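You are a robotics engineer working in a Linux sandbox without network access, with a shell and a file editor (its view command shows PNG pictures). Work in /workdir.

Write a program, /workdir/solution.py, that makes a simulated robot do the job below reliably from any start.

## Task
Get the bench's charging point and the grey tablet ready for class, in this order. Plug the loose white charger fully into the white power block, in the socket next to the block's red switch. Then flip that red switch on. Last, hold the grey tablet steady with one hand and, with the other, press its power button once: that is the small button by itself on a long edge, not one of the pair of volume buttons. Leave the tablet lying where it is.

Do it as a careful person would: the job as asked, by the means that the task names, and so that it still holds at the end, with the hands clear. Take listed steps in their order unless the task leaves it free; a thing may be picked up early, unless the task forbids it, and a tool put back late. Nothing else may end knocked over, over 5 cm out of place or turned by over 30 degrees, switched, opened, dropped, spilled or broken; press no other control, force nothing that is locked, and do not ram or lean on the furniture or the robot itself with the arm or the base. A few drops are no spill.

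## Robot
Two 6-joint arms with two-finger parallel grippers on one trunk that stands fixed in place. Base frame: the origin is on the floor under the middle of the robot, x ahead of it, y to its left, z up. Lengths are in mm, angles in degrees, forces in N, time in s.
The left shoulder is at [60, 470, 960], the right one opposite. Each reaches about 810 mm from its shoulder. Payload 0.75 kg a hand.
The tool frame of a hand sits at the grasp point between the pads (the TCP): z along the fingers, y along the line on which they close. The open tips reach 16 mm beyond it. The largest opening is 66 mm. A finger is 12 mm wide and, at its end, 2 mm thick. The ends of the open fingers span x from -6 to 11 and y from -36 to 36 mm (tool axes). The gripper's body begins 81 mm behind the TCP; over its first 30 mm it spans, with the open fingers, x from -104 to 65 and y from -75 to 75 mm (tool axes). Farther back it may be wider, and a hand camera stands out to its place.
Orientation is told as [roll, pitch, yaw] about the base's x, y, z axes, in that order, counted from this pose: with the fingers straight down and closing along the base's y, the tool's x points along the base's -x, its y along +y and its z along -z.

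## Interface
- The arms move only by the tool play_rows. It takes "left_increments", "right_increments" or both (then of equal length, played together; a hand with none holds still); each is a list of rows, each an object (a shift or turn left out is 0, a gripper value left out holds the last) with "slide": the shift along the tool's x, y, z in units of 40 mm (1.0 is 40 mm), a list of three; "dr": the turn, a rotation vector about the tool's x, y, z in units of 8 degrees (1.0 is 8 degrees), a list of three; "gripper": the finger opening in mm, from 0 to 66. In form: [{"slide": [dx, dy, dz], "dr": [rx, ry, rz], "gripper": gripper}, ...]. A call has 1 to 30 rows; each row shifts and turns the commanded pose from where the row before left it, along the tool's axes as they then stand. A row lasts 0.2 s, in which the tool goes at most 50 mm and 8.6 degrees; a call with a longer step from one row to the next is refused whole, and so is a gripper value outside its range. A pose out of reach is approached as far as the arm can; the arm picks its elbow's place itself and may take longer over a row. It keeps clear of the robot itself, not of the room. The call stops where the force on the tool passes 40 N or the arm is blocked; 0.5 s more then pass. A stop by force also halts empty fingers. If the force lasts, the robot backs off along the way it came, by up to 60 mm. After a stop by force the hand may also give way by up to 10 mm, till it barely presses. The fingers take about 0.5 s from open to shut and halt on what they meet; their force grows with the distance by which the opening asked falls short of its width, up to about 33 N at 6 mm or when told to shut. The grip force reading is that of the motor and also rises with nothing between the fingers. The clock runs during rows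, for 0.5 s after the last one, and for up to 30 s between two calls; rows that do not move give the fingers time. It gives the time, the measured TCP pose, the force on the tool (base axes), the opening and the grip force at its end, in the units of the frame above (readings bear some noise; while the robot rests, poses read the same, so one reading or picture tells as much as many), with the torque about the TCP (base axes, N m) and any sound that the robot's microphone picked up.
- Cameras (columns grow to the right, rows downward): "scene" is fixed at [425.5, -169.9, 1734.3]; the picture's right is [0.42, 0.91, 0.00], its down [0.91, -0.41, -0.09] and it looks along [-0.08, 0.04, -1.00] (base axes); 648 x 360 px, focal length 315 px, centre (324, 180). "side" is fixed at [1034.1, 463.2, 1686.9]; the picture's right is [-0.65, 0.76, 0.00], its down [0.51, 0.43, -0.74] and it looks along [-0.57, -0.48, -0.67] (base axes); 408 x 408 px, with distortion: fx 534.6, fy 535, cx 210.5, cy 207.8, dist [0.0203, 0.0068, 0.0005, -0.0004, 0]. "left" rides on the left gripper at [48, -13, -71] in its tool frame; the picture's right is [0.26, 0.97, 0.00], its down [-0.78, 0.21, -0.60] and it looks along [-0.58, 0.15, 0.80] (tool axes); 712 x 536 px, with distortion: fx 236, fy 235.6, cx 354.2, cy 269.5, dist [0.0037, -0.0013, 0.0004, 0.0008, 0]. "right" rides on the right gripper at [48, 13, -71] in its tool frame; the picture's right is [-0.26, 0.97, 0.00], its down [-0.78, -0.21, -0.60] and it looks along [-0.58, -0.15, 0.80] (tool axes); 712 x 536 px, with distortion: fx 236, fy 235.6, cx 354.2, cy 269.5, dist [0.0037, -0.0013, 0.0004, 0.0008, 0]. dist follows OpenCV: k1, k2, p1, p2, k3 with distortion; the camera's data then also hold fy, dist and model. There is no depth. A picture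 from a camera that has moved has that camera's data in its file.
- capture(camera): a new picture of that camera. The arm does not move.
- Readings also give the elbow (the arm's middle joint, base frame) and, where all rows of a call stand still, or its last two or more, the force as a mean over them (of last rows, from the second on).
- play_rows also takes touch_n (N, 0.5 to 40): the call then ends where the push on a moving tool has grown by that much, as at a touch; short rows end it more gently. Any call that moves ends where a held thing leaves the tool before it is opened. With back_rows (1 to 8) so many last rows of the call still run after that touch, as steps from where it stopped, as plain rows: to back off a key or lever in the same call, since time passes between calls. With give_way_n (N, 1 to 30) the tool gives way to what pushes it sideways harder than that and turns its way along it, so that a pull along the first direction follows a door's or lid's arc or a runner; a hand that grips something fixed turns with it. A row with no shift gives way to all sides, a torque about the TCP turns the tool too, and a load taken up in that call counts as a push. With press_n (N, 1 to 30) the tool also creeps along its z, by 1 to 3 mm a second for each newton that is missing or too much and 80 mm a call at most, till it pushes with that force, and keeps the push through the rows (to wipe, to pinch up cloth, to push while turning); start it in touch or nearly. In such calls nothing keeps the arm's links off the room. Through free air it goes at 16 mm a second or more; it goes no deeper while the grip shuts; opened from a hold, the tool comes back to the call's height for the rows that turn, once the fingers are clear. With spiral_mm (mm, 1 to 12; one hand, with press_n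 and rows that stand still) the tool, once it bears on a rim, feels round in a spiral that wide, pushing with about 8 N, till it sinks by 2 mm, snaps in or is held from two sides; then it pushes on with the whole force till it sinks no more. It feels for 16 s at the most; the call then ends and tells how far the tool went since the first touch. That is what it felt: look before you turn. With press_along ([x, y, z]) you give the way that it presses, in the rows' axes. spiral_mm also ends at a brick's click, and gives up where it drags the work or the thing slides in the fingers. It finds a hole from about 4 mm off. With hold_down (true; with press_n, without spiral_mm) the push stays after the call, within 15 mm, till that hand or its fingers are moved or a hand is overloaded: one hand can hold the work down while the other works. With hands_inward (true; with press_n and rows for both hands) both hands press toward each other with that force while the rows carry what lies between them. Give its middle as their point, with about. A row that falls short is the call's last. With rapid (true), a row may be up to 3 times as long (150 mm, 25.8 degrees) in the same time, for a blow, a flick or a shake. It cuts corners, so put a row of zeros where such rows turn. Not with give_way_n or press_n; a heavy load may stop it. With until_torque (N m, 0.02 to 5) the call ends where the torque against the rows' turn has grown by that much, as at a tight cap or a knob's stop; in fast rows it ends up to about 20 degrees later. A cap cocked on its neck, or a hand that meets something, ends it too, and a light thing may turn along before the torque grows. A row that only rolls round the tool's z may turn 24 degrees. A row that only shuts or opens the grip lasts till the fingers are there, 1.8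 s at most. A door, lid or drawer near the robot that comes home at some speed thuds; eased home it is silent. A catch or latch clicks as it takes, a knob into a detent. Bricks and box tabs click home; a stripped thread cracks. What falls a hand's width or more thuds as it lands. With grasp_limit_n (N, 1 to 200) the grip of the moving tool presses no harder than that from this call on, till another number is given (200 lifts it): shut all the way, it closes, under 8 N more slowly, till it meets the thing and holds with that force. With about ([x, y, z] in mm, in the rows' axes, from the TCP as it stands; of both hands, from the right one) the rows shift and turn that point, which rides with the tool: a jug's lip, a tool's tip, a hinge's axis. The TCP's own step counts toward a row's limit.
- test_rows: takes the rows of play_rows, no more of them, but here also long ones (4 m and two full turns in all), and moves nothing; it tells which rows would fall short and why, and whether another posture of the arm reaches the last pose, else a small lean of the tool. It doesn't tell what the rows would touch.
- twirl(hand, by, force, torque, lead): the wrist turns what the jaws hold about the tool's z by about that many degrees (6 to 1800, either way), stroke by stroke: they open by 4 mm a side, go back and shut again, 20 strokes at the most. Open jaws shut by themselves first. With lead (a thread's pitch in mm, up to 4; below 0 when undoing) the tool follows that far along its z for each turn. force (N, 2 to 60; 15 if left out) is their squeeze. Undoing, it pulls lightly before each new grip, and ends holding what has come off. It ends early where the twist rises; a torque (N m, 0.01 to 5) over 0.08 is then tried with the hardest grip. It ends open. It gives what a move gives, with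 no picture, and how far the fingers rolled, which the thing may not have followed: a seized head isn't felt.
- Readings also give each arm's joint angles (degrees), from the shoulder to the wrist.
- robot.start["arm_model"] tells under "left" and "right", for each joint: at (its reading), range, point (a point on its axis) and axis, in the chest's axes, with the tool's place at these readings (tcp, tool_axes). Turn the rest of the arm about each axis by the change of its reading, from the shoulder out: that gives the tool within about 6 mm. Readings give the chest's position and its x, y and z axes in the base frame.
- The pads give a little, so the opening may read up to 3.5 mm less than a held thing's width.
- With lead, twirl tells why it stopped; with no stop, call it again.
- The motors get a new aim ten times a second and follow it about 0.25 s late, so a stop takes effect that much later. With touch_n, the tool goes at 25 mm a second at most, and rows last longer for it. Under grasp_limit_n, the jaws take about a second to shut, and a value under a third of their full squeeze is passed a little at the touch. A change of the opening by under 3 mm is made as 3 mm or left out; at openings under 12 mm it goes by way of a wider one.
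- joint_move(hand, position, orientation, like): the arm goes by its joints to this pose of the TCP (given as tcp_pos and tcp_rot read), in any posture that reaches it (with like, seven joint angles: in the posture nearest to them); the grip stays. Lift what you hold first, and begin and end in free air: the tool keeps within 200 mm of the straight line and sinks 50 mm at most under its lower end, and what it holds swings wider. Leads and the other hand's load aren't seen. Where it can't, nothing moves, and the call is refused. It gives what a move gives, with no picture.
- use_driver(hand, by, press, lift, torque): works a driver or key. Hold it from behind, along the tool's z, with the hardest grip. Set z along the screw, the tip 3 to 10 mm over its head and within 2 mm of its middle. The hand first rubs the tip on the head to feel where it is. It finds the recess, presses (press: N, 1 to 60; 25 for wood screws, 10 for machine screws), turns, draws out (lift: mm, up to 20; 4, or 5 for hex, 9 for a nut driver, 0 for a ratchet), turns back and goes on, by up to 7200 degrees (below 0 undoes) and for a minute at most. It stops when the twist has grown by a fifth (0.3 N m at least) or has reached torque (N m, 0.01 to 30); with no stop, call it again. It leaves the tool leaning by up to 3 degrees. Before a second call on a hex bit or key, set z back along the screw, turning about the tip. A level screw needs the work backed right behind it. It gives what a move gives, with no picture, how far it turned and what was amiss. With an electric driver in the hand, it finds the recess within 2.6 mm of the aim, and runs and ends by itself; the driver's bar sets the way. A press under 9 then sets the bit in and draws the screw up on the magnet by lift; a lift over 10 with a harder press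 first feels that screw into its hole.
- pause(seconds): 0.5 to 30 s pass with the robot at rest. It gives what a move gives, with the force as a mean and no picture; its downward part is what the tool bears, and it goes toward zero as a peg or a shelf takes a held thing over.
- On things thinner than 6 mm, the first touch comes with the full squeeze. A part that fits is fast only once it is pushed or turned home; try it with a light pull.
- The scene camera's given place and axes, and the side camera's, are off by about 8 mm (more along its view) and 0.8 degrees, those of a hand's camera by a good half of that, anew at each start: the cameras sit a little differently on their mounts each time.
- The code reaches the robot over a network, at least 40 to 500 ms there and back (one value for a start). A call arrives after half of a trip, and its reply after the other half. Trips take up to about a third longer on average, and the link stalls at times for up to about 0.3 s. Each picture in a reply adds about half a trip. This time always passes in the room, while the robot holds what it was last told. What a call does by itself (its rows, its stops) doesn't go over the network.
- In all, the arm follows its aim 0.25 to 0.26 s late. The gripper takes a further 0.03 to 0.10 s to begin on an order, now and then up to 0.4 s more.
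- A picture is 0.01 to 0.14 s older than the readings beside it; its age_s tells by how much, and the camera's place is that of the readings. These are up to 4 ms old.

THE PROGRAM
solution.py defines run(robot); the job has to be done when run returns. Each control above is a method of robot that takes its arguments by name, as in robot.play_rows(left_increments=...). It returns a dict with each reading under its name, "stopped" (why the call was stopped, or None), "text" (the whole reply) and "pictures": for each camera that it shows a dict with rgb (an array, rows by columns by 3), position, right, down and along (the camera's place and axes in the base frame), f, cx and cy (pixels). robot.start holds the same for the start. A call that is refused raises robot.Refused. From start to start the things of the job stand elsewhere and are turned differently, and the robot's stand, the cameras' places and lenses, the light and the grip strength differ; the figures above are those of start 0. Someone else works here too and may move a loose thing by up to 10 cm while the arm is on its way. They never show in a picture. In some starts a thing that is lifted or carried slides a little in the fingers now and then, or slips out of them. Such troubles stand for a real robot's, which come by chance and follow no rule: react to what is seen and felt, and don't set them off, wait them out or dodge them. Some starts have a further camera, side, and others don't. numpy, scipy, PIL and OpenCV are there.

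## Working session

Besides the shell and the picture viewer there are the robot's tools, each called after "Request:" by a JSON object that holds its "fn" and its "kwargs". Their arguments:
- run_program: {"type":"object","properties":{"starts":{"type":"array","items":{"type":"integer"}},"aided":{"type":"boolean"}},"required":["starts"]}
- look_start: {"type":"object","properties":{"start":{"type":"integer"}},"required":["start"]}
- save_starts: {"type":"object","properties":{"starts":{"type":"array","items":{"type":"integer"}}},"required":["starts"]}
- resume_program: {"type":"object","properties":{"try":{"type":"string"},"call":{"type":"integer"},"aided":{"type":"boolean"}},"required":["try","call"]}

Start 0 reads:
clock: 0.0
left_tcp_pos: [286.3, 47.4, 1050.6]
left_tcp_rot: [0.7, 0.4, -0.1]
left_ft_force: [0.1, -0.4, 0.2]
left_wrist_torque: [0.03, 0.03, 0.03]
left_width: 66.0
left_gripper_force: 0.1
left_joint angles: [61.8, 26.3, 0.0, 54.6, 0.1, 99.9, 61.7]
left_elbow: [148.0, 305.9, 1203.1]
right_tcp_pos: [438.2, -321.9, 1050.7]
right_tcp_rot: [-0.3, 0.6, 0.1]
right_ft_force: [0.1, -0.1, 0.1]
right_wrist_torque: [0.0, -0.04, 0.0]
right_width: 66.0
right_gripper_force: 0.0
right_joint angles: [21.4, 9.6, 0.0, 79.6, 0.0, 91.6, 21.3]
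right_elbow: [161.1, -430.0, 1246.0]
chest position: [-0.1, -0.2, 960.1]
chest axes: [[1.0, 0.0, 0.0], [0.0, 1.0, 0.0], [0.0, 0.0, 1.0]]
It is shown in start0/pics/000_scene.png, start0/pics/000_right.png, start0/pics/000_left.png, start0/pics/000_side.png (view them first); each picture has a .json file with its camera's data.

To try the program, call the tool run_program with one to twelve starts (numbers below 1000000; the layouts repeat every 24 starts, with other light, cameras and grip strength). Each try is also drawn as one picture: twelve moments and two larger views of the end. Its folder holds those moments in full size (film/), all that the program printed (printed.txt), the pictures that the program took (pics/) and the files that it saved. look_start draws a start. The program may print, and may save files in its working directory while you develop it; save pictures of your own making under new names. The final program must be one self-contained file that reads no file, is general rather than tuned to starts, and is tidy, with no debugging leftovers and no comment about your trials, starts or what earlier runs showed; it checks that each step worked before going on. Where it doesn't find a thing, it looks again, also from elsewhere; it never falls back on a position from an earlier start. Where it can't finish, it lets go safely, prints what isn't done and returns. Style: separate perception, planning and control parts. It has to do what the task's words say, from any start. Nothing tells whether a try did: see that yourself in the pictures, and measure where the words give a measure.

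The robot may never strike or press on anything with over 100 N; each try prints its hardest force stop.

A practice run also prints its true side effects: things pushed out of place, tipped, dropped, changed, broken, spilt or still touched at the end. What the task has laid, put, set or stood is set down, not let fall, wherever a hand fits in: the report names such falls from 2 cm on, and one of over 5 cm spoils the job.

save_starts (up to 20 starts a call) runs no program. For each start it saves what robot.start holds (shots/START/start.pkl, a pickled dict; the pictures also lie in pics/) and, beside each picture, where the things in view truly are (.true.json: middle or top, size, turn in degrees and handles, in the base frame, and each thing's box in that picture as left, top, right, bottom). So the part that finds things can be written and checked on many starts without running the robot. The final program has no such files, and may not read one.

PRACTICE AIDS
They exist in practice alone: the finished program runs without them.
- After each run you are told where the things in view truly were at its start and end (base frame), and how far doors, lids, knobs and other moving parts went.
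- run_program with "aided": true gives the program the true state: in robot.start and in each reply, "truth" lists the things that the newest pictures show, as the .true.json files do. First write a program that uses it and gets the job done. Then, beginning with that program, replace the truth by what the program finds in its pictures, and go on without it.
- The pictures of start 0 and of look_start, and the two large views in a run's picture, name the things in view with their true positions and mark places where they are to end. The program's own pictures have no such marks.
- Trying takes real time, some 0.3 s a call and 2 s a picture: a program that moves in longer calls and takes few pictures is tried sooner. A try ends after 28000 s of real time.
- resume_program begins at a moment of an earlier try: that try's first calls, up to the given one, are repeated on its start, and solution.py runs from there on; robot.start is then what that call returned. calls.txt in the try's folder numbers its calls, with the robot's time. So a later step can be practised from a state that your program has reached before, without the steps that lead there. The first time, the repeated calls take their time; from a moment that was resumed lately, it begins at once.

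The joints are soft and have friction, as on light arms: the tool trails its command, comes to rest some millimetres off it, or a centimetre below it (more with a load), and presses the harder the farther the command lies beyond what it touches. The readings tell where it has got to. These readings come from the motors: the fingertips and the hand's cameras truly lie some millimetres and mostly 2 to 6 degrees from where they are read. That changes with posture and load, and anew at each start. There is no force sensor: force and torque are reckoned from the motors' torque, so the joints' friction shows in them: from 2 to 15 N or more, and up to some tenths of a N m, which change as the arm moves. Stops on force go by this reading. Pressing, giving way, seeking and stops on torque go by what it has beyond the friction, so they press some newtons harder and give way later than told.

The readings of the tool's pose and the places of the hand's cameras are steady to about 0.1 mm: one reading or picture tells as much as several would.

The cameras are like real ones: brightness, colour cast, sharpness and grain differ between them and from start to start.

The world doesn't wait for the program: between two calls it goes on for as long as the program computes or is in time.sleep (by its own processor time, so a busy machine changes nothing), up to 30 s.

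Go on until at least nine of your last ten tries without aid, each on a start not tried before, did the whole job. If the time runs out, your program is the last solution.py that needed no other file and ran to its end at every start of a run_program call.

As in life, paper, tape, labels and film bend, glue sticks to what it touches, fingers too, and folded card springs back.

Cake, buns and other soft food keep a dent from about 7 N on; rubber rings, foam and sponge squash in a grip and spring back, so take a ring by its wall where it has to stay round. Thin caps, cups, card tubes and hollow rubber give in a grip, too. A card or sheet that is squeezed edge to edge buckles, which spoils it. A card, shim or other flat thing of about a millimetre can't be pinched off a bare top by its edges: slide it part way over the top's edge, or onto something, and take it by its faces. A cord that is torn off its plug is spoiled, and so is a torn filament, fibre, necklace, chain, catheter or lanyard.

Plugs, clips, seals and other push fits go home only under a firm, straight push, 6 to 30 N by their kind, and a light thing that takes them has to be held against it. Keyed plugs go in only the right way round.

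```bash
cd /workdir; ls -laR . | head -50; cat start0/pics/*.json; nproc; free -g; python3 -V; pip list 2>/dev/null
```

```text
.:
total 16
drwxr-xr-x  4 agent agent 4096 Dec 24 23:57 .
drwxr-xr-x 22 root  root  4096 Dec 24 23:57 ..
drwxr-xr-x  2 agent agent 4096 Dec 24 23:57 pics
drwxr-xr-x  3 agent agent 4096 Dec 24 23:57 start0

./pics:
total 8
drwxr-xr-x 2 agent agent 4096 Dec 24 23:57 .
drwxr-xr-x 4 agent agent 4096 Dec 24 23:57 ..

./start0:
total 12
drwxr-xr-x 3 agent agent 4096 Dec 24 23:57 .
drwxr-xr-x 4 agent agent 4096 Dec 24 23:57 ..
drwxr-xr-x 2 agent agent 4096 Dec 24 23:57 pics

./start0/pics:
total 1516
drwxr-xr-x 2 agent agent   4096 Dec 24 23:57 .
drwxr-xr-x 3 agent agent   4096 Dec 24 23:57 ..
-rw-r--r-- 1 agent agent    272 Jan  1  1970 000_left.json
-rw-r--r-- 1 agent agent 457721 Jan  1  1970 000_left.png
-rw-r--r-- 1 agent agent    275 Jan  1  1970 000_right.json
-rw-r--r-- 1 agent agent 487043 Jan  1  1970 000_right.png
-rw-r--r-- 1 agent agent    195 Jan  1  1970 000_scene.json
-rw-r--r-- 1 agent agent 329781 Jan  1  1970 000_scene.png
-rw-r--r-- 1 agent agent    274 Jan  1  1970 000_side.json
-rw-r--r-- 1 agent agent 247853 Jan  1  1970 000_side.png
{"position": [238.7, 33.7, 1121.9], "right": [-0.2552, 0.9669, 0.0121], "down": [0.7797, 0.1984, 0.5939], "along": [0.5718, 0.161, -0.8044], "f": 236.0, "cx": 354.2, "cy": 269.5, "fy": 235.6, "dist": [0.0037, -0.0013, 0.0004, 0.0008, 0], "model": "radial", "age_s": 0.024}{"position": [391.0, -309.4, 1121.3], "right": [0.2547, 0.967, -0.0087], "down": [0.7822, -0.2007, 0.5897], "along": [0.5685, -0.157, -0.8076], "f": 236.0, "cx": 354.2, "cy": 269.5, "fy": 235.6, "dist": [0.0037, -0.0013, 0.0004, 0.0008, 0], "model": "radial", "age_s": 0.029}{"position": [425.5, -169.9, 1734.3], "right": [0.4167, 0.909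, 0.0], "down": [0.9051, -0.4149, -0.0925], "along": [-0.0841, 0.0385, -0.9957], "f": 315.0, "cx": 324.0, "cy": 180.0, "age_s": 0.066}{"position": [1034.1, 463.2, 1686.9], "right": [-0.6501, 0.7599, 0.0], "down": [0.5069, 0.4337, -0.7449], "along": [-0.566, -0.4843, -0.6671], "f": 534.6, "cx": 210.5, "cy": 207.8, "fy": 535.0, "dist": [0.0203, 0.0068, 0.0005, -0.0004, 0], "model": "radial", "age_s": 0.047}2
               total        used        free      shared  buff/cache   available
Mem:               3           0           3           0           0           3
Swap:              0           0           0
Python 3.13.15
```

View /workdir/start0/pics/000_scene.png

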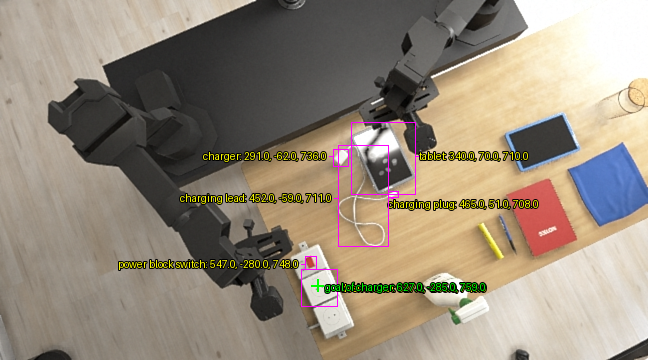

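View /workdir/start0/pics/000_right.png

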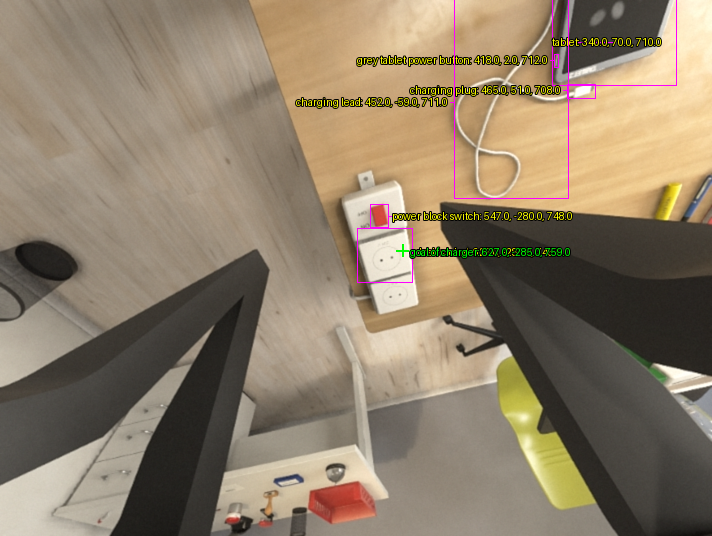

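View /workdir/start0/pics/000_left.png

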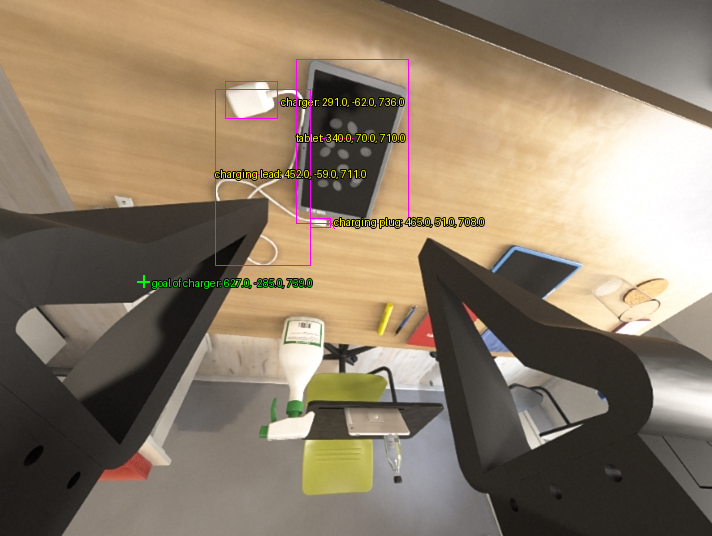

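View /workdir/start0/pics/000_side.png

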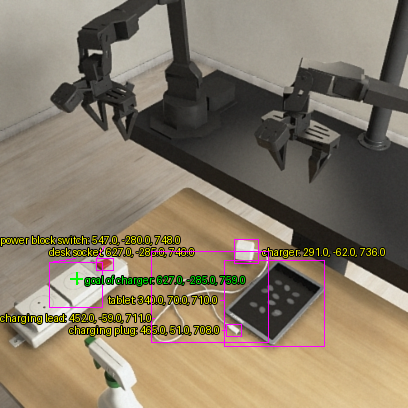

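Request:
{"fn": "save_starts", "kwargs": {"starts": [0,1,2,3,4,5,6,7,8,9,10,11,12,13,14,15,16,17,18,19]}}

```text
shots/0: start.pkl, pics/000_scene.true.json, pics/000_right.true.json, pics/000_left.true.json, pics/000_side.true.json
shots/1: start.pkl, pics/000_scene.true.json, pics/000_right.true.json, pics/000_left.true.json, pics/000_side.true.json
shots/2: start.pkl, pics/000_scene.true.json, pics/000_right.true.json, pics/000_left.true.json, pics/000_side.true.json
shots/3: start.pkl, pics/000_scene.true.json, pics/000_right.true.json, pics/000_left.true.json, pics/000_side.true.json
shots/4: start.pkl, pics/000_scene.true.json, pics/000_right.true.json, pics/000_left.true.json, pics/000_side.true.json
shots/5: start.pkl, pics/000_scene.true.json, pics/000_right.true.json, pics/000_left.true.json, pics/000_side.true.json
shots/6: start.pkl, pics/000_scene.true.json, pics/000_right.true.json, pics/000_left.true.json, pics/000_side.true.json
shots/7: start.pkl, pics/000_scene.true.json, pics/000_right.true.json, pics/000_left.true.json, pics/000_side.true.json
shots/8: start.pkl, pics/000_scene.true.json, pics/000_right.true.json, pics/000_left.true.json, pics/000_side.true.json
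shots/9: start.pkl, pics/000_scene.true.json, pics/000_right.true.json, pics/000_left.true.json, pics/000_side.true.json
shots/10: start.pkl, pics/000_scene.true.json, pics/000_right.true.json, pics/000_left.true.json, pics/000_side.true.json
shots/11: start.pkl, pics/000_scene.true.json, pics/000_right.true.json, pics/000_left.true.json, pics/000_side.true.json
shots/12: start.pkl, pics/000_scene.true.json, pics/000_right.true.json, pics/000_left.true.json, pics/000_side.true.json
shots/13: start.pkl, pics/000_scene.true.json, pics/000_right.true.json, pics/000_left.true.json, pics/000_side.true.json
shots/14: start.pkl, pics/000_scene.true.json, pics/000_right.true.json, pics/000_left.true.json, pics/000_side.true.json
shots/15: start.pkl, pics/000_scene.true.json, pics/000_right.true.json, pics/000_left.true.json, pics/000_side.true.json
shots/16: start.pkl, pics/000_scene.true.json, pics/000_right.true.json, pics/000_left.true.json, pics/000_side.true.json
shots/17: start.pkl, pics/000_scene.true.json, pics/000_right.true.json, pics/000_left.true.json, pics/000_side.true.json
shots/18: start.pkl, pics/000_scene.true.json, pics/000_right.true.json, pics/000_left.true.json, pics/000_side.true.json
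shots/19: start.pkl, pics/000_scene.true.json, pics/000_right.true.json, pics/000_left.true.json, pics/000_side.true.json
```

```bash
cd /workdir; ls -R shots | head -40; python3 -c "
import numpy, scipy, cv2, PIL
print(numpy.__version__, scipy.__version__, cv2.__version__, PIL.__version__)
import pkgutil
print([m.name for m in pkgutil.iter_modules() if 'site-packages' in str(m.module_finder)])
"; which gcc g++ cc
```

```text
shots:
0
1
10
11
12
13
14
15
16
17
18
19
2
3
4
5
6
7
8
9

shots/0:
pics
start.pkl

shots/0/pics:
000_left.json
000_left.png
000_left.true.json
000_right.json
000_right.png
000_right.true.json
000_scene.json
000_scene.png
000_scene.true.json
000_side.json
000_side.png
000_side.true.json

2.3.5 1.16.1 4.12.0 12.3.0
['OpenGL', 'PIL', 'absl', 'etils', 'fsspec', 'glfw', 'importlib_resources', 'mujoco', 'numpy', 'scipy', 'typing_extensions', 'zipp']which: no gcc in (/usr/local/sbin:/usr/local/bin:/usr/sbin:/usr/bin:/sbin:/bin)
which: no g++ in (/usr/local/sbin:/usr/local/bin:/usr/sbin:/usr/bin:/sbin:/bin)
which: no cc in (/usr/local/sbin:/usr/local/bin:/usr/sbin:/usr/bin:/sbin:/bin)
```

Request:
{"fn": "save_starts", "kwargs": {"starts": [20,21,22,23,24,25,26,27,28,29,30,31,32,33,34,35,36,37,38,39]}}

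```text
shots/20: start.pkl, pics/000_scene.true.json, pics/000_right.true.json, pics/000_left.true.json, pics/000_side.true.json
shots/21: start.pkl, pics/000_scene.true.json, pics/000_right.true.json, pics/000_left.true.json, pics/000_side.true.json
shots/22: start.pkl, pics/000_scene.true.json, pics/000_right.true.json, pics/000_left.true.json, pics/000_side.true.json
shots/23: start.pkl, pics/000_scene.true.json, pics/000_right.true.json, pics/000_left.true.json, pics/000_side.true.json
shots/24: start.pkl, pics/000_scene.true.json, pics/000_right.true.json, pics/000_left.true.json, pics/000_side.true.json
shots/25: start.pkl, pics/000_scene.true.json, pics/000_right.true.json, pics/000_left.true.json, pics/000_side.true.json
shots/26: start.pkl, pics/000_scene.true.json, pics/000_right.true.json, pics/000_left.true.json, pics/000_side.true.json
shots/27: start.pkl, pics/000_scene.true.json, pics/000_right.true.json, pics/000_left.true.json, pics/000_side.true.json
shots/28: start.pkl, pics/000_scene.true.json, pics/000_right.true.json, pics/000_left.true.json, pics/000_side.true.json
shots/29: start.pkl, pics/000_scene.true.json, pics/000_right.true.json, pics/000_left.true.json, pics/000_side.true.json
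shots/30: start.pkl, pics/000_scene.true.json, pics/000_right.true.json, pics/000_left.true.json, pics/000_side.true.json
shots/31: start.pkl, pics/000_scene.true.json, pics/000_right.true.json, pics/000_left.true.json, pics/000_side.true.json
shots/32: start.pkl, pics/000_scene.true.json, pics/000_right.true.json, pics/000_left.true.json, pics/000_side.true.json
shots/33: start.pkl, pics/000_scene.true.json, pics/000_right.true.json, pics/000_left.true.json, pics/000_side.true.json
shots/34: start.pkl, pics/000_scene.true.json, pics/000_right.true.json, pics/000_left.true.json, pics/000_side.true.json
shots/35: start.pkl, pics/000_scene.true.json, pics/000_right.true.json, pics/000_left.true.json, pics/000_side.true.json
shots/36: start.pkl, pics/000_scene.true.json, pics/000_right.true.json, pics/000_left.true.json, pics/000_side.true.json
shots/37: start.pkl, pics/000_scene.true.json, pics/000_right.true.json, pics/000_left.true.json, pics/000_side.true.json
shots/38: start.pkl, pics/000_scene.true.json, pics/000_right.true.json, pics/000_left.true.json, pics/000_side.true.json
shots/39: start.pkl, pics/000_scene.true.json, pics/000_right.true.json, pics/000_left.true.json, pics/000_side.true.json
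```

```bash
cd /workdir; cat shots/0/pics/000_scene.true.json; echo; cat shots/0/pics/000_right.true.json; echo; python3 -c "
import pickle
d=pickle.load(open('shots/0/start.pkl','rb'))
for k,v in d.items():
    if k=='pictures':
        for c,p in v.items(): print(c,{a:(b if a!='rgb' else b.shape) for a,b in p.items()})
    else: print(k,':',v)
"
```

```text
{"time_s": 0.0, "things": [{"name": "charger", "centre": [291.0, -62.0, 736.0], "size": [44.0, 30.0, 63.0], "yaw": -65.0, "tilt": 0, "foot_top_z": [705.0, 768.0], "box": [333, 149, 348, 166]}, {"name": "desk socket", "centre": [627.0, -285.0, 746.0], "size": [84.0, 84.0, 20.0], "yaw": -90.0, "tilt": 0, "foot_top_z": [736.0, 756.0], "box": [301, 269, 337, 306]}, {"name": "power block switch", "centre": [547.0, -280.0, 748.0], "handles": [[546.0, -280.0, 754.0]], "moves": "turns", "axis": [0.0, 1.0, 0.0], "pivot": [547.0, -280.0, 747.0], "now": -12.0, "shut_open": [-12.0, 12.0], "box": [305, 256, 316, 269]}, {"name": "tablet", "centre": [340.0, 70.0, 710.0], "size": [138.0, 10.0, 213.0], "yaw": 90.0, "tilt": 90, "foot_top_z": [705.0, 715.0], "box": [351, 122, 415, 194]}, {"name": "grey tablet power button", "centre": [418.0, 2.0, 712.0], "handles": [[418.0, 0.0, 712.0]], "moves": "slides", "axis": [0.0, 1.0, 0.0], "now": -0.0, "shut_open": [0.0, 0.0]}, {"name": "charging plug", "centre": [465.0, 51.0, 708.0], "size": [12.0, 7.0, 30.0], "yaw": 0.0, "tilt": 90, "foot_top_z": [705.0, 712.0], "box": [388, 191, 398, 197]}, {"name": "charging lead", "centre": [452.0, -59.0, 711.0], "corners": [[593.0, -57.0, 707.0], [282.0, -1.0, 731.0], [272.0, -19.0, 751.0], [455.0, -133.0, 707.0]], "top_z": 752.0, "box": [338, 145, 388, 246]}]}
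{"time_s": 0.0, "things": [{"name": "charger", "centre": [291.0, -62.0, 736.0], "size": [44.0, 30.0, 63.0], "yaw": -65.0, "tilt": 0, "foot_top_z": [705.0, 768.0]}, {"name": "desk socket", "centre": [627.0, -285.0, 746.0], "size": [84.0, 84.0, 20.0], "yaw": -90.0, "tilt": 0, "foot_top_z": [736.0, 756.0], "box": [357, 228, 412, 282]}, {"name": "power block switch", "centre": [547.0, -280.0, 748.0], "handles": [[546.0, -280.0, 754.0]], "moves": "turns", "axis": [0.0, 1.0, 0.0], "pivot": [547.0, -280.0, 747.0], "now": -12.0, "shut_open": [-12.0, 12.0], "box": [370, 204, 388, 227]}, {"name": "tablet", "centre": [340.0, 70.0, 710.0], "size": [138.0, 10.0, 213.0], "yaw": 90.0, "tilt": 90, "foot_top_z": [705.0, 715.0], "box": [552, -3, 676, 85]}, {"name": "grey tablet power button", "centre": [418.0, 2.0, 712.0], "handles": [[418.0, 0.0, 712.0]], "moves": "slides", "axis": [0.0, 1.0, 0.0], "now": -0.0, "shut_open": [0.0, 0.0], "box": [554, 54, 558, 67]}, {"name": "charging plug", "centre": [465.0, 51.0, 708.0], "size": [12.0, 7.0, 30.0], "yaw": 0.0, "tilt": 90, "foot_top_z": [705.0, 712.0], "box": [567, 84, 595, 98]}, {"name": "charging lead", "centre": [452.0, -59.0, 711.0], "corners": [[593.0, -57.0, 707.0], [282.0, -1.0, 731.0], [272.0, -19.0, 751.0], [455.0, -133.0, 707.0]], "top_z": 752.0, "box": [454, -3, 568, 198]}]}
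stopped : None
text : clock: 0.0
left_tcp_pos: [286.3, 47.4, 1050.6]
left_tcp_rot: [0.7, 0.4, -0.1]
left_ft_force: [0.1, -0.4, 0.2]
left_wrist_torque: [0.03, 0.03, 0.03]
left_width: 66.0
left_gripper_force: 0.1
left_joint angles: [61.8, 26.3, 0.0, 54.6, 0.1, 99.9, 61.7]
left_elbow: [148.0, 305.9, 1203.1]
right_tcp_pos: [438.2, -321.9, 1050.7]
right_tcp_rot: [-0.3, 0.6, 0.1]
right_ft_force: [0.1, -0.1, 0.1]
right_wrist_torque: [0.0, -0.04, 0.0]
right_width: 66.0
right_gripper_force: 0.0
right_joint angles: [21.4, 9.6, 0.0, 79.6, 0.0, 91.6, 21.3]
right_elbow: [161.1, -430.0, 1246.0]
chest position: [-0.1, -0.2, 960.1]
chest axes: [[1.0, 0.0, 0.0], [0.0, 1.0, 0.0], [0.0, 0.0, 1.0]]
clock : 0.0
left_tcp_pos : [286.3, 47.4, 1050.6]
left_tcp_rot : [0.7, 0.4, -0.1]
left_ft_force : [0.1, -0.4, 0.2]
left_wrist_torque : [0.03, 0.03, 0.03]
left_width : 66.0
left_gripper_force : 0.1
left_joint angles : [61.8, 26.3, 0.0, 54.6, 0.1, 99.9, 61.7]
left_elbow : [148.0, 305.9, 1203.1]
right_tcp_pos : [438.2, -321.9, 1050.7]
right_tcp_rot : [-0.3, 0.6, 0.1]
right_ft_force : [0.1, -0.1, 0.1]
right_wrist_torque : [0.0, -0.04, 0.0]
right_width : 66.0
right_gripper_force : 0.0
right_joint angles : [21.4, 9.6, 0.0, 79.6, 0.0, 91.6, 21.3]
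right_elbow : [161.1, -430.0, 1246.0]
chest position : [-0.1, -0.2, 960.1]
chest axes : [[1.0, 0.0, 0.0], [0.0, 1.0, 0.0], [0.0, 0.0, 1.0]]
scene {'position': array([ 425.5, -169.9, 1734.3]), 'right': array([0.4167, 0.909 , 0.    ]), 'down': array([ 0.9051, -0.4149, -0.0925]), 'along': array([-0.0841,  0.0385, -0.9957]), 'f': 315.0, 'cx': 324.0, 'cy': 180.0, 'age_s': 0.066, 'rgb': (360, 648, 3)}
right {'position': array([ 391. , -309.4, 1121.3]), 'right': array([ 0.2547,  0.967 , -0.0087]), 'down': array([ 0.7822, -0.2007,  0.5897]), 'along': array([ 0.5685, -0.157 , -0.8076]), 'f': 236.0, 'cx': 354.2, 'cy': 269.5, 'fy': 235.6, 'dist': array([ 0.0037, -0.0013,  0.0004,  0.0008,  0.    ]), 'model': 'radial', 'age_s': 0.029, 'rgb': (536, 712, 3)}
left {'position': array([ 238.7,   33.7, 1121.9]), 'right': array([-0.2552,  0.9669,  0.0121]), 'down': array([0.7797, 0.1984, 0.5939]), 'along': array([ 0.5718,  0.161 , -0.8044]), 'f': 236.0, 'cx': 354.2, 'cy': 269.5, 'fy': 235.6, 'dist': array([ 0.0037, -0.0013,  0.0004,  0.0008,  0.    ]), 'model': 'radial', 'age_s': 0.024, 'rgb': (536, 712, 3)}
side {'position': array([1034.1,  463.2, 1686.9]), 'right': array([-0.6501,  0.7599,  0.    ]), 'down': array([ 0.5069,  0.4337, -0.7449]), 'along': array([-0.566 , -0.4843, -0.6671]), 'f': 534.6, 'cx': 210.5, 'cy': 207.8, 'fy': 535.0, 'dist': array([ 0.0203,  0.0068,  0.0005, -0.0004,  0.    ]), 'model': 'radial', 'age_s': 0.047, 'rgb': (408, 408, 3)}
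arm_model : {'left': {'at': [61.81, 26.27, 0.0, 54.58, 0.07, 99.94, 61.72], 'range': [[-175.0, 175.0], [-104.0, 70.0], [0.0, 0.0], [2.0, 178.0], [-175.0, 175.0], [-105.0, 126.0], [-175.0, 175.0]], 'point': [[60.0, 470.0, -48.1], [60.0, 470.0, 0.0], [60.0, 470.0, 0.0], [147.9, 305.9, 242.7], [241.2, 131.9, 274.5], [287.8, 44.9, 290.4], [287.1, 46.1, 185.7]], 'axis': [[0.0, 0.0, -1.0], [0.8814, 0.4724, 0.0], [0.0, 0.0, 0.0], [0.8814, 0.4724, 0.0], [-0.4664, 0.8702, -0.1591], [0.8815, 0.4722, -0.0012], [0.0075, -0.0116, 0.9999]], 'slides': [False, False, False, False, False, False, False], 'tcp': [286.4, 47.2, 90.7], 'tool_axes': [[-1.0, 0.0009, 0.0067], [0.001, 0.9999, 0.0116], [-0.0067, 0.0116, -0.9999]]}, 'right': {'at': [21.39, 9.56, 0.0, 79.62, -0.03, 91.55, 21.29], 'range': [[-175.0, 175.0], [-104.0, 70.0], [0.0, 0.0], [2.0, 178.0], [-175.0, 175.0], [-105.0, 126.0], [-175.0, 175.0]], 'point': [[60.0, -470.0, -48.0], [60.0, -470.0, 0.0], [60.0, -470.0, 0.0], [161.1, -430.4, 285.9], [347.3, -357.5, 288.8], [440.4, -321.0, 290.3], [439.2, -321.6, 185.5]], 'axis': [[0.0, 0.0, 1.0], [-0.3647, 0.9311, 0.0], [0.0, 0.0, 0.0], [-0.3647, 0.9311, 0.0], [0.931, 0.3646, 0.0144], [-0.3647, 0.9311, -0.0006], [-0.0116, -0.0052, -0.9999]], 'slides': [False, False, False, False, False, False, False], 'tcp': [438.1, -322.1, 90.5], 'tool_axes': [[-0.9999, -0.0009, 0.0108], [-0.001, 1.0, -0.0052], [-0.0108, -0.0052, -0.9999]]}}
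```

Request:
{"fn": "save_starts", "kwargs": {"starts": [40,41,42,43,44,45,46,47,48,49,50,51,52,53,54,55,56,57,58,59]}}

```text
shots/40: start.pkl, pics/000_scene.true.json, pics/000_right.true.json, pics/000_left.true.json, pics/000_side.true.json
shots/41: start.pkl, pics/000_scene.true.json, pics/000_right.true.json, pics/000_left.true.json, pics/000_side.true.json
shots/42: start.pkl, pics/000_scene.true.json, pics/000_right.true.json, pics/000_left.true.json, pics/000_side.true.json
shots/43: start.pkl, pics/000_scene.true.json, pics/000_right.true.json, pics/000_left.true.json, pics/000_side.true.json
shots/44: start.pkl, pics/000_scene.true.json, pics/000_right.true.json, pics/000_left.true.json, pics/000_side.true.json
shots/45: start.pkl, pics/000_scene.true.json, pics/000_right.true.json, pics/000_left.true.json, pics/000_side.true.json
shots/46: start.pkl, pics/000_scene.true.json, pics/000_right.true.json, pics/000_left.true.json, pics/000_side.true.json
shots/47: start.pkl, pics/000_scene.true.json, pics/000_right.true.json, pics/000_left.true.json, pics/000_side.true.json
shots/48: start.pkl, pics/000_scene.true.json, pics/000_right.true.json, pics/000_left.true.json, pics/000_side.true.json
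shots/49: start.pkl, pics/000_scene.true.json, pics/000_right.true.json, pics/000_left.true.json, pics/000_side.true.json
shots/50: start.pkl, pics/000_scene.true.json, pics/000_right.true.json, pics/000_left.true.json, pics/000_side.true.json
shots/51: start.pkl, pics/000_scene.true.json, pics/000_right.true.json, pics/000_left.true.json, pics/000_side.true.json
shots/52: start.pkl, pics/000_scene.true.json, pics/000_right.true.json, pics/000_left.true.json, pics/000_side.true.json
shots/53: start.pkl, pics/000_scene.true.json, pics/000_right.true.json, pics/000_left.true.json, pics/000_side.true.json
shots/54: start.pkl, pics/000_scene.true.json, pics/000_right.true.json, pics/000_left.true.json, pics/000_side.true.json
shots/55: start.pkl, pics/000_scene.true.json, pics/000_right.true.json, pics/000_left.true.json, pics/000_side.true.json
shots/56: start.pkl, pics/000_scene.true.json, pics/000_right.true.json, pics/000_left.true.json, pics/000_side.true.json
shots/57: start.pkl, pics/000_scene.true.json, pics/000_right.true.json, pics/000_left.true.json, pics/000_side.true.json
shots/58: start.pkl, pics/000_scene.true.json, pics/000_right.true.json, pics/000_left.true.json, pics/000_side.true.json
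shots/59: start.pkl, pics/000_scene.true.json, pics/000_right.true.json, pics/000_left.true.json, pics/000_side.true.json
```

```bash
cd /workdir; mkdir -p dev; cat > dev/common.py <<'E'
import json,pickle,glob,os,numpy as np,cv2
def load(s): return pickle.load(open(f'/workdir/shots/{s}/start.pkl','rb'))
def truth(s):
    T={}
    for f in sorted(glob.glob(f'/workdir/shots/{s}/pics/*.true.json')):
        for t in json.load(open(f))['things']:
            T.setdefault(t['name'],t)
    return T
def save(n,rgb): cv2.imwrite(n,np.ascontiguousarray(rgb[...,::-1]))
E
cd dev; python3 -c "
from common import *
for s in range(40):
    T=truth(s); d=load(s)
    g=lambda n,k: T.get(n,{}).get(k)
    print(s,'ch',g('charger','centre'),g('charger','yaw'),g('charger','size'),g('charger','tilt'),'| sock',g('desk socket','centre'),g('desk socket','yaw'),'| sw',g('power block switch','centre'),g('power block switch','axis'),g('power block switch','now'))
    print('     tab',g('tablet','centre'),g('tablet','yaw'),g('tablet','size'),'btn',g('grey tablet power button','centre'),g('grey tablet power button','axis'),'L',d['left_tcp_pos'],'R',d['right_tcp_pos'],list(d['pictures']),[k for k in T if k not in('charger','desk socket','power block switch','tablet','grey tablet power button','charging plug','charging lead')])
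ims=[load(s)['pictures']['scene']['rgb'] for s in range(24)]
print([i.shape for i in ims])
for k in range(4):
    sub=[cv2.resize(i,(972,540),interpolation=cv2.INTER_CUBIC) for i in ims[6*k:6*k+6]]
    save(f'm{k}.png',np.vstack([np.hstack(sub[2*r:2*r+2]) for r in range(3)]))
"
```

```text
0 ch [291.0, -62.0, 736.0] -65.0 [44.0, 30.0, 63.0] 0 | sock [627.0, -285.0, 746.0] -90.0 | sw [547.0, -280.0, 748.0] [0.0, 1.0, 0.0] -12.0
     tab [340.0, 70.0, 710.0] 90.0 [138.0, 10.0, 213.0] btn [418.0, 2.0, 712.0] [0.0, 1.0, 0.0] L [286.3, 47.4, 1050.6] R [438.2, -321.9, 1050.7] ['scene', 'right', 'left', 'side'] []
1 ch [296.0, -56.0, 736.0] -150.0 [44.0, 30.0, 63.0] 0 | sock [627.0, -285.0, 746.0] -90.0 | sw [547.0, -280.0, 748.0] [0.0, 1.0, 0.0] -12.0
     tab [340.0, 70.0, 710.0] 90.0 [138.0, 10.0, 213.0] btn [418.0, 2.0, 712.0] [0.0, 1.0, 0.0] L [353.5, 27.6, 1016.1] R [396.8, -399.4, 1081.5] ['scene', 'right', 'left', 'side'] ['spray bottle trigger']
2 ch [282.0, -137.0, 736.0] 130.0 [44.0, 30.0, 63.0] 0 | sock [627.0, -285.0, 746.0] -90.0 | sw [547.0, -280.0, 748.0] [0.0, 1.0, 0.0] -12.0
     tab [340.0, 70.0, 710.0] 90.0 [138.0, 10.0, 213.0] btn None None L [289.9, 13.0, 1055.5] R [331.5, -255.5, 1080.6] ['scene', 'right', 'left', 'side'] []
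3 ch [350.0, -7.0, 736.0] 3.0 [44.0, 30.0, 63.0] 0 | sock [577.0, -235.0, 746.0] -90.0 | sw [497.0, -230.0, 748.0] [0.0, 1.0, 0.0] -12.0
     tab [290.0, 120.0, 710.0] 90.0 [138.0, 10.0, 213.0] btn None None L [348.4, 58.7, 974.2] R [353.5, -309.4, 1025.0] ['scene', 'right', 'left', 'side'] ['spray bottle trigger', 'spray bottle']
4 ch [325.0, -144.0, 736.0] 146.0 [44.0, 30.0, 63.0] 0 | sock [577.0, -285.0, 746.0] -90.0 | sw [497.0, -280.0, 748.0] [0.0, 1.0, 0.0] -12.0
     tab [290.0, 70.0, 710.0] 90.0 [138.0, 10.0, 213.0] btn [368.0, 2.0, 712.0] [0.0, 1.0, 0.0] L [353.4, -11.0, 972.4] R [325.3, -354.2, 1039.8] ['scene', 'right', 'left', 'side'] ['spray bottle trigger', 'spray bottle']
5 ch [348.0, -20.0, 737.0] -103.0 [44.0, 30.0, 63.0] 0 | sock [627.0, -235.0, 746.0] -90.0 | sw [547.0, -230.0, 748.0] [0.0, 1.0, 0.0] -12.0
     tab [340.0, 120.0, 710.0] 90.0 [138.0, 10.0, 213.0] btn None None L [346.6, 70.9, 975.3] R [361.9, -210.4, 1034.7] ['scene', 'right', 'left', 'side'] ['grey tablet volume down button', 'grey tablet volume up button', 'spray bottle trigger']
6 ch [237.0, -100.0, 736.0] 145.0 [44.0, 30.0, 63.0] 0 | sock [577.0, -235.0, 746.0] -90.0 | sw [497.0, -230.0, 748.0] [0.0, 1.0, 0.0] -12.0
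     tab [290.0, 120.0, 710.0] 90.0 [138.0, 10.0, 213.0] btn [368.0, 52.0, 712.0] [0.0, 1.0, 0.0] L [346.8, 72.5, 1023.1] R [381.0, -312.3, 1029.0] ['scene', 'right', 'left', 'side'] ['spray bottle trigger', 'spray bottle']
7 ch [321.0, -87.0, 736.0] -95.0 [44.0, 30.0, 63.0] 0 | sock [627.0, -235.0, 746.0] -90.0 | sw [547.0, -230.0, 748.0] [0.0, 1.0, 0.0] -12.0
     tab [340.0, 120.0, 710.0] 90.0 [138.0, 10.0, 213.0] btn [418.0, 52.0, 712.0] [0.0, 1.0, 0.0] L [352.3, 31.9, 974.0] R [341.3, -241.9, 1057.2] ['scene', 'right', 'left', 'side'] ['grey tablet volume down button', 'grey tablet volume up button', 'spray bottle trigger']
8 ch [289.0, -77.0, 736.0] -78.0 [44.0, 30.0, 63.0] 0 | sock [627.0, -235.0, 746.0] -90.0 | sw [547.0, -230.0, 748.0] [0.0, 1.0, 0.0] -12.0
     tab [340.0, 120.0, 710.0] 90.0 [138.0, 10.0, 213.0] btn [418.0, 52.0, 712.0] [0.0, 1.0, 0.0] L [289.3, 24.7, 1050.8] R [376.9, -332.9, 1025.5] ['scene', 'right', 'left', 'side'] []
9 ch [239.0, -68.0, 737.0] -127.0 [44.0, 30.0, 63.0] 0 | sock [577.0, -235.0, 746.0] -90.0 | sw [497.0, -230.0, 748.0] [0.0, 1.0, 0.0] -12.0
     tab [290.0, 120.0, 710.0] 90.0 [138.0, 10.0, 213.0] btn [368.0, 52.0, 712.0] [0.0, 1.0, 0.0] L [352.5, 28.2, 974.2] R [406.1, -342.6, 1033.3] ['scene', 'right', 'left', 'side'] ['grey tablet volume down button', 'spray bottle trigger', 'spray bottle']
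10 ch [367.0, 49.0, 736.0] 112.0 [44.0, 30.0, 63.0] 0 | sock [627.0, -185.0, 746.0] -90.0 | sw [547.0, -180.0, 748.0] [0.0, 1.0, 0.0] -12.0
     tab [340.0, 170.0, 710.0] 90.0 [138.0, 10.0, 213.0] btn [418.0, 102.0, 712.0] [0.0, 1.0, 0.0] L [327.0, 135.2, 1010.1] R [388.3, -217.3, 1009.0] ['scene', 'right', 'left', 'side'] []
11 ch [352.0, 5.0, 736.0] -53.0 [44.0, 30.0, 63.0] 0 | sock [627.0, -185.0, 746.0] -90.0 | sw [547.0, -180.0, 748.0] [0.0, 1.0, 0.0] -12.0
     tab [340.0, 170.0, 710.0] 90.0 [138.0, 10.0, 213.0] btn None None L [281.3, 70.4, 1062.5] R [322.5, -146.4, 1063.3] ['scene', 'right', 'left', 'side'] ['grey tablet volume up button', 'grey tablet volume down button']
12 ch [320.0, 6.0, 736.0] 78.0 [44.0, 30.0, 63.0] 0 | sock [627.0, -185.0, 746.0] -90.0 | sw [547.0, -180.0, 748.0] [0.0, 1.0, 0.0] -12.0
     tab [340.0, 170.0, 710.0] 90.0 [138.0, 10.0, 213.0] btn None None L [274.5, 94.9, 1064.2] R [312.6, -166.8, 1078.0] ['scene', 'right', 'left', 'side'] []
13 ch [331.0, -30.0, 736.0] 69.0 [44.0, 30.0, 63.0] 0 | sock [577.0, -235.0, 746.0] -90.0 | sw [497.0, -230.0, 748.0] [0.0, 1.0, 0.0] -12.0
     tab [290.0, 120.0, 710.0] 90.0 [138.0, 10.0, 213.0] btn [368.0, 52.0, 712.0] [0.0, 1.0, 0.0] L [286.3, 49.0, 1066.2] R [399.3, -314.9, 1017.9] ['scene', 'right', 'left', 'side'] []
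14 ch [408.0, 11.0, 736.0] 70.0 [44.0, 30.0, 63.0] 0 | sock [627.0, -235.0, 746.0] -90.0 | sw [547.0, -230.0, 748.0] [0.0, 1.0, 0.0] -12.0
     tab [340.0, 120.0, 710.0] 90.0 [138.0, 10.0, 213.0] btn None None L [351.8, 39.6, 1015.9] R [336.5, -248.5, 1089.9] ['scene', 'right', 'left', 'side'] ['grey tablet volume down button', 'grey tablet volume up button', 'spray bottle trigger']
15 ch [279.0, -90.0, 736.0] -39.0 [44.0, 30.0, 63.0] 0 | sock [627.0, -285.0, 746.0] -90.0 | sw [547.0, -280.0, 748.0] [0.0, 1.0, 0.0] -12.0
     tab [340.0, 70.0, 710.0] 90.0 [138.0, 10.0, 213.0] btn None None L [289.6, 14.6, 1047.6] R [336.6, -357.7, 1088.4] ['scene', 'right', 'left', 'side'] ['grey tablet volume up button', 'grey tablet volume down button']
16 ch [404.0, -158.0, 736.0] 116.0 [44.0, 30.0, 63.0] 0 | sock [627.0, -285.0, 746.0] -90.0 | sw [547.0, -280.0, 748.0] [0.0, 1.0, 0.0] -12.0
     tab [340.0, 70.0, 710.0] 90.0 [138.0, 10.0, 213.0] btn [418.0, 2.0, 712.0] [0.0, 1.0, 0.0] L [290.1, 6.4, 1035.4] R [401.5, -358.8, 1030.1] ['scene', 'right', 'left', 'side'] []
17 ch [362.0, -39.0, 736.0] -40.0 [44.0, 30.0, 63.0] 0 | sock [627.0, -235.0, 746.0] -90.0 | sw [547.0, -230.0, 748.0] [0.0, 1.0, 0.0] -12.0
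     tab [340.0, 120.0, 710.0] 90.0 [138.0, 10.0, 213.0] btn None None L [342.4, 90.3, 995.0] R [350.1, -229.5, 1072.3] ['scene', 'right', 'left', 'side'] ['grey tablet volume down button', 'spray bottle trigger']
18 ch [306.0, -75.0, 736.0] -6.0 [44.0, 30.0, 63.0] 0 | sock [577.0, -235.0, 746.0] -90.0 | sw [497.0, -230.0, 748.0] [0.0, 1.0, 0.0] -12.0
     tab [290.0, 120.0, 710.0] 90.0 [138.0, 10.0, 213.0] btn [368.0, 52.0, 712.0] [0.0, 1.0, 0.0] L [349.6, 57.5, 1025.1] R [379.0, -295.2, 1061.3] ['scene', 'right', 'left', 'side'] ['spray bottle trigger', 'spray bottle']
19 ch [350.0, -57.0, 737.0] 53.0 [44.0, 30.0, 63.0] 0 | sock [627.0, -235.0, 746.0] -90.0 | sw [547.0, -230.0, 748.0] [0.0, 1.0, 0.0] -12.0
     tab [340.0, 120.0, 710.0] 90.0 [138.0, 10.0, 213.0] btn [418.0, 52.0, 712.0] [0.0, 1.0, 0.0] L [345.5, 77.2, 975.6] R [384.9, -266.2, 1056.1] ['scene', 'right', 'left', 'side'] ['spray bottle trigger']
20 ch [392.0, -140.0, 736.0] -60.0 [44.0, 30.0, 63.0] 0 | sock [627.0, -285.0, 746.0] -90.0 | sw [547.0, -280.0, 748.0] [0.0, 1.0, 0.0] -12.0
     tab [340.0, 70.0, 710.0] 90.0 [138.0, 10.0, 213.0] btn None None L [349.0, 58.5, 1004.1] R [318.2, -271.9, 1069.4] ['scene', 'right', 'left', 'side'] ['grey tablet volume up button', 'spray bottle trigger']
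21 ch [305.0, -73.0, 736.0] -82.0 [44.0, 30.0, 63.0] 0 | sock [627.0, -235.0, 746.0] -90.0 | sw [547.0, -230.0, 748.0] [0.0, 1.0, 0.0] -12.0
     tab [340.0, 120.0, 710.0] 90.0 [138.0, 10.0, 213.0] btn [418.0, 52.0, 712.0] [0.0, 1.0, 0.0] L [346.2, 74.6, 1020.2] R [399.9, -302.7, 1007.3] ['scene', 'right', 'left', 'side'] ['spray bottle trigger']
22 ch [324.0, -30.0, 736.0] -19.0 [44.0, 30.0, 63.0] 0 | sock [627.0, -235.0, 746.0] -90.0 | sw [547.0, -230.0, 748.0] [0.0, 1.0, 0.0] -12.0
     tab [340.0, 120.0, 710.0] 90.0 [138.0, 10.0, 213.0] btn None None L [350.2, 48.9, 973.8] R [356.6, -218.8, 1051.9] ['scene', 'right', 'left', 'side'] ['grey tablet volume down button', 'grey tablet volume up button', 'spray bottle trigger']
23 ch [305.0, -56.0, 736.0] 108.0 [44.0, 30.0, 63.0] 0 | sock [627.0, -185.0, 746.0] -90.0 | sw [547.0, -180.0, 748.0] [0.0, 1.0, 0.0] -12.0
     tab [340.0, 170.0, 710.0] 90.0 [138.0, 10.0, 213.0] btn None None L [285.2, 51.7, 1046.9] R [452.9, -317.2, 996.6] ['scene', 'right', 'left', 'side'] []
24 ch [291.0, -62.0, 736.0] -65.0 [44.0, 30.0, 63.0] 0 | sock [627.0, -285.0, 746.0] -90.0 | sw [547.0, -280.0, 748.0] [0.0, 1.0, 0.0] -12.0
     tab [340.0, 70.0, 710.0] 90.0 [138.0, 10.0, 213.0] btn [418.0, 2.0, 712.0] [0.0, 1.0, 0.0] L [353.9, 8.4, 973.5] R [338.7, -294.0, 998.7] ['scene', 'right', 'left', 'side'] ['spray bottle trigger']
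25 ch [296.0, -56.0, 736.0] -150.0 [44.0, 30.0, 63.0] 0 | sock [627.0, -285.0, 746.0] -90.0 | sw [547.0, -280.0, 748.0] [0.0, 1.0, 0.0] -12.0
     tab [340.0, 70.0, 710.0] 90.0 [138.0, 10.0, 213.0] btn [418.0, 2.0, 712.0] [0.0, 1.0, 0.0] L [354.0, 7.3, 973.3] R [410.6, -378.4, 1049.5] ['scene', 'right', 'left', 'side'] ['spray bottle trigger']
26 ch [282.0, -137.0, 736.0] 130.0 [44.0, 30.0, 63.0] 0 | sock [627.0, -285.0, 746.0] -90.0 | sw [547.0, -280.0, 748.0] [0.0, 1.0, 0.0] -12.0
     tab [340.0, 70.0, 710.0] 90.0 [138.0, 10.0, 213.0] btn [418.0, 2.0, 712.0] [0.0, 1.0, 0.0] L [353.8, 8.1, 1000.8] R [413.2, -367.8, 1030.2] ['scene', 'right', 'left', 'side'] ['spray bottle trigger']
27 ch [350.0, -7.0, 736.0] 3.0 [44.0, 30.0, 63.0] 0 | sock [577.0, -235.0, 746.0] -90.0 | sw [497.0, -230.0, 748.0] [0.0, 1.0, 0.0] -12.0
     tab [290.0, 120.0, 710.0] 90.0 [138.0, 10.0, 213.0] btn None None L [350.6, 46.5, 974.3] R [449.0, -359.0, 1029.0] ['scene', 'right', 'left', 'side'] ['spray bottle trigger', 'spray bottle']
28 ch [325.0, -144.0, 736.0] 146.0 [44.0, 30.0, 63.0] 0 | sock [577.0, -285.0, 746.0] -90.0 | sw [497.0, -280.0, 748.0] [0.0, 1.0, 0.0] -12.0
     tab [290.0, 70.0, 710.0] 90.0 [138.0, 10.0, 213.0] btn None None L [353.8, 2.2, 972.6] R [422.0, -388.5, 1043.5] ['scene', 'right', 'left', 'side'] ['spray bottle trigger', 'spray bottle']
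29 ch [348.0, -20.0, 737.0] -103.0 [44.0, 30.0, 63.0] 0 | sock [627.0, -235.0, 746.0] -90.0 | sw [547.0, -230.0, 748.0] [0.0, 1.0, 0.0] -12.0
     tab [340.0, 120.0, 710.0] 90.0 [138.0, 10.0, 213.0] btn [418.0, 52.0, 712.0] [0.0, 1.0, 0.0] L [351.2, 44.2, 974.9] R [401.6, -277.2, 1041.5] ['scene', 'right', 'left', 'side'] ['spray bottle trigger']
30 ch [237.0, -100.0, 736.0] 145.0 [44.0, 30.0, 63.0] 0 | sock [577.0, -235.0, 746.0] -90.0 | sw [497.0, -230.0, 748.0] [0.0, 1.0, 0.0] -12.0
     tab [290.0, 120.0, 710.0] 90.0 [138.0, 10.0, 213.0] btn [368.0, 52.0, 712.0] [0.0, 1.0, 0.0] L [350.6, 51.8, 1018.7] R [342.2, -240.2, 1092.7] ['scene', 'right', 'left', 'side'] ['spray bottle trigger', 'spray bottle']
31 ch [321.0, -87.0, 736.0] -95.0 [44.0, 30.0, 63.0] 0 | sock [627.0, -235.0, 746.0] -90.0 | sw [547.0, -230.0, 748.0] [0.0, 1.0, 0.0] -12.0
     tab [340.0, 120.0, 710.0] 90.0 [138.0, 10.0, 213.0] btn [418.0, 52.0, 712.0] [0.0, 1.0, 0.0] L [349.4, 57.0, 974.8] R [361.5, -303.7, 1081.5] ['scene', 'right', 'left', 'side'] ['grey tablet volume down button', 'spray bottle trigger']
32 ch [289.0, -77.0, 736.0] -78.0 [44.0, 30.0, 63.0] 0 | sock [627.0, -235.0, 746.0] -90.0 | sw [547.0, -230.0, 748.0] [0.0, 1.0, 0.0] -12.0
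     tab [340.0, 120.0, 710.0] 90.0 [138.0, 10.0, 213.0] btn None None L [352.9, 29.5, 973.9] R [300.0, -188.0, 1081.8] ['scene', 'right', 'left', 'side'] ['spray bottle trigger']
33 ch [239.0, -68.0, 737.0] -127.0 [44.0, 30.0, 63.0] 0 | sock [577.0, -235.0, 746.0] -90.0 | sw [497.0, -230.0, 748.0] [0.0, 1.0, 0.0] -12.0
     tab [290.0, 120.0, 710.0] 90.0 [138.0, 10.0, 213.0] btn [368.0, 52.0, 712.0] [0.0, 1.0, 0.0] L [351.3, 45.8, 1024.0] R [396.5, -290.8, 996.9] ['scene', 'right', 'left', 'side'] ['spray bottle trigger', 'spray bottle']
34 ch [367.0, 49.0, 736.0] 112.0 [44.0, 30.0, 63.0] 0 | sock [627.0, -185.0, 746.0] -90.0 | sw [547.0, -180.0, 748.0] [0.0, 1.0, 0.0] -12.0
     tab [340.0, 170.0, 710.0] 90.0 [138.0, 10.0, 213.0] btn None None L [345.4, 77.9, 974.8] R [319.7, -151.9, 1016.5] ['scene', 'right', 'left', 'side'] ['grey tablet volume down button', 'grey tablet volume up button', 'spray bottle trigger']
35 ch [352.0, 5.0, 736.0] -53.0 [44.0, 30.0, 63.0] 0 | sock [627.0, -185.0, 746.0] -90.0 | sw [547.0, -180.0, 748.0] [0.0, 1.0, 0.0] -12.0
     tab [340.0, 170.0, 710.0] 90.0 [138.0, 10.0, 213.0] btn [418.0, 102.0, 712.0] [0.0, 1.0, 0.0] L [347.2, 68.7, 1022.7] R [379.6, -175.8, 1004.4] ['scene', 'right', 'left', 'side'] ['spray bottle trigger']
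36 ch [320.0, 6.0, 736.0] 78.0 [44.0, 30.0, 63.0] 0 | sock [627.0, -185.0, 746.0] -90.0 | sw [547.0, -180.0, 748.0] [0.0, 1.0, 0.0] -12.0
     tab [340.0, 170.0, 710.0] 90.0 [138.0, 10.0, 213.0] btn None None L [278.1, 83.5, 1050.2] R [261.2, -126.1, 1093.8] ['scene', 'right', 'left', 'side'] []
37 ch [331.0, -30.0, 736.0] 69.0 [44.0, 30.0, 63.0] 0 | sock [577.0, -235.0, 746.0] -90.0 | sw [497.0, -230.0, 748.0] [0.0, 1.0, 0.0] -12.0
     tab [290.0, 120.0, 710.0] 90.0 [138.0, 10.0, 213.0] btn [368.0, 52.0, 712.0] [0.0, 1.0, 0.0] L [352.8, 28.3, 1002.1] R [366.4, -301.3, 1063.6] ['scene', 'right', 'left', 'side'] ['spray bottle trigger', 'spray bottle']
38 ch [408.0, 11.0, 736.0] 70.0 [44.0, 30.0, 63.0] 0 | sock [627.0, -235.0, 746.0] -90.0 | sw [547.0, -230.0, 748.0] [0.0, 1.0, 0.0] -12.0
     tab [340.0, 120.0, 710.0] 90.0 [138.0, 10.0, 213.0] btn None None L [351.9, 41.6, 1023.9] R [339.6, -244.5, 1090.6] ['scene', 'right', 'left', 'side'] ['grey tablet volume down button', 'spray bottle trigger']
39 ch [279.0, -90.0, 736.0] -39.0 [44.0, 30.0, 63.0] 0 | sock [627.0, -285.0, 746.0] -90.0 | sw [547.0, -280.0, 748.0] [0.0, 1.0, 0.0] -12.0
     tab [340.0, 70.0, 710.0] 90.0 [138.0, 10.0, 213.0] btn None None L [354.1, 8.5, 999.9] R [329.9, -334.1, 1064.6] ['scene', 'right', 'left', 'side'] ['grey tablet volume down button', 'grey tablet volume up button', 'spray bottle trigger']
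[(360, 648, 3), (360, 648, 3), (360, 648, 3), (360, 648, 3), (360, 648, 3), (360, 648, 3), (360, 648, 3), (360, 648, 3), (360, 648, 3), (360, 648, 3), (360, 648, 3), (360, 648, 3), (360, 648, 3), (360, 648, 3), (360, 648, 3), (360, 648, 3), (360, 648, 3), (360, 648, 3), (360, 648, 3), (360, 648, 3), (360, 648, 3), (360, 648, 3), (360, 648, 3), (360, 648, 3)]
```

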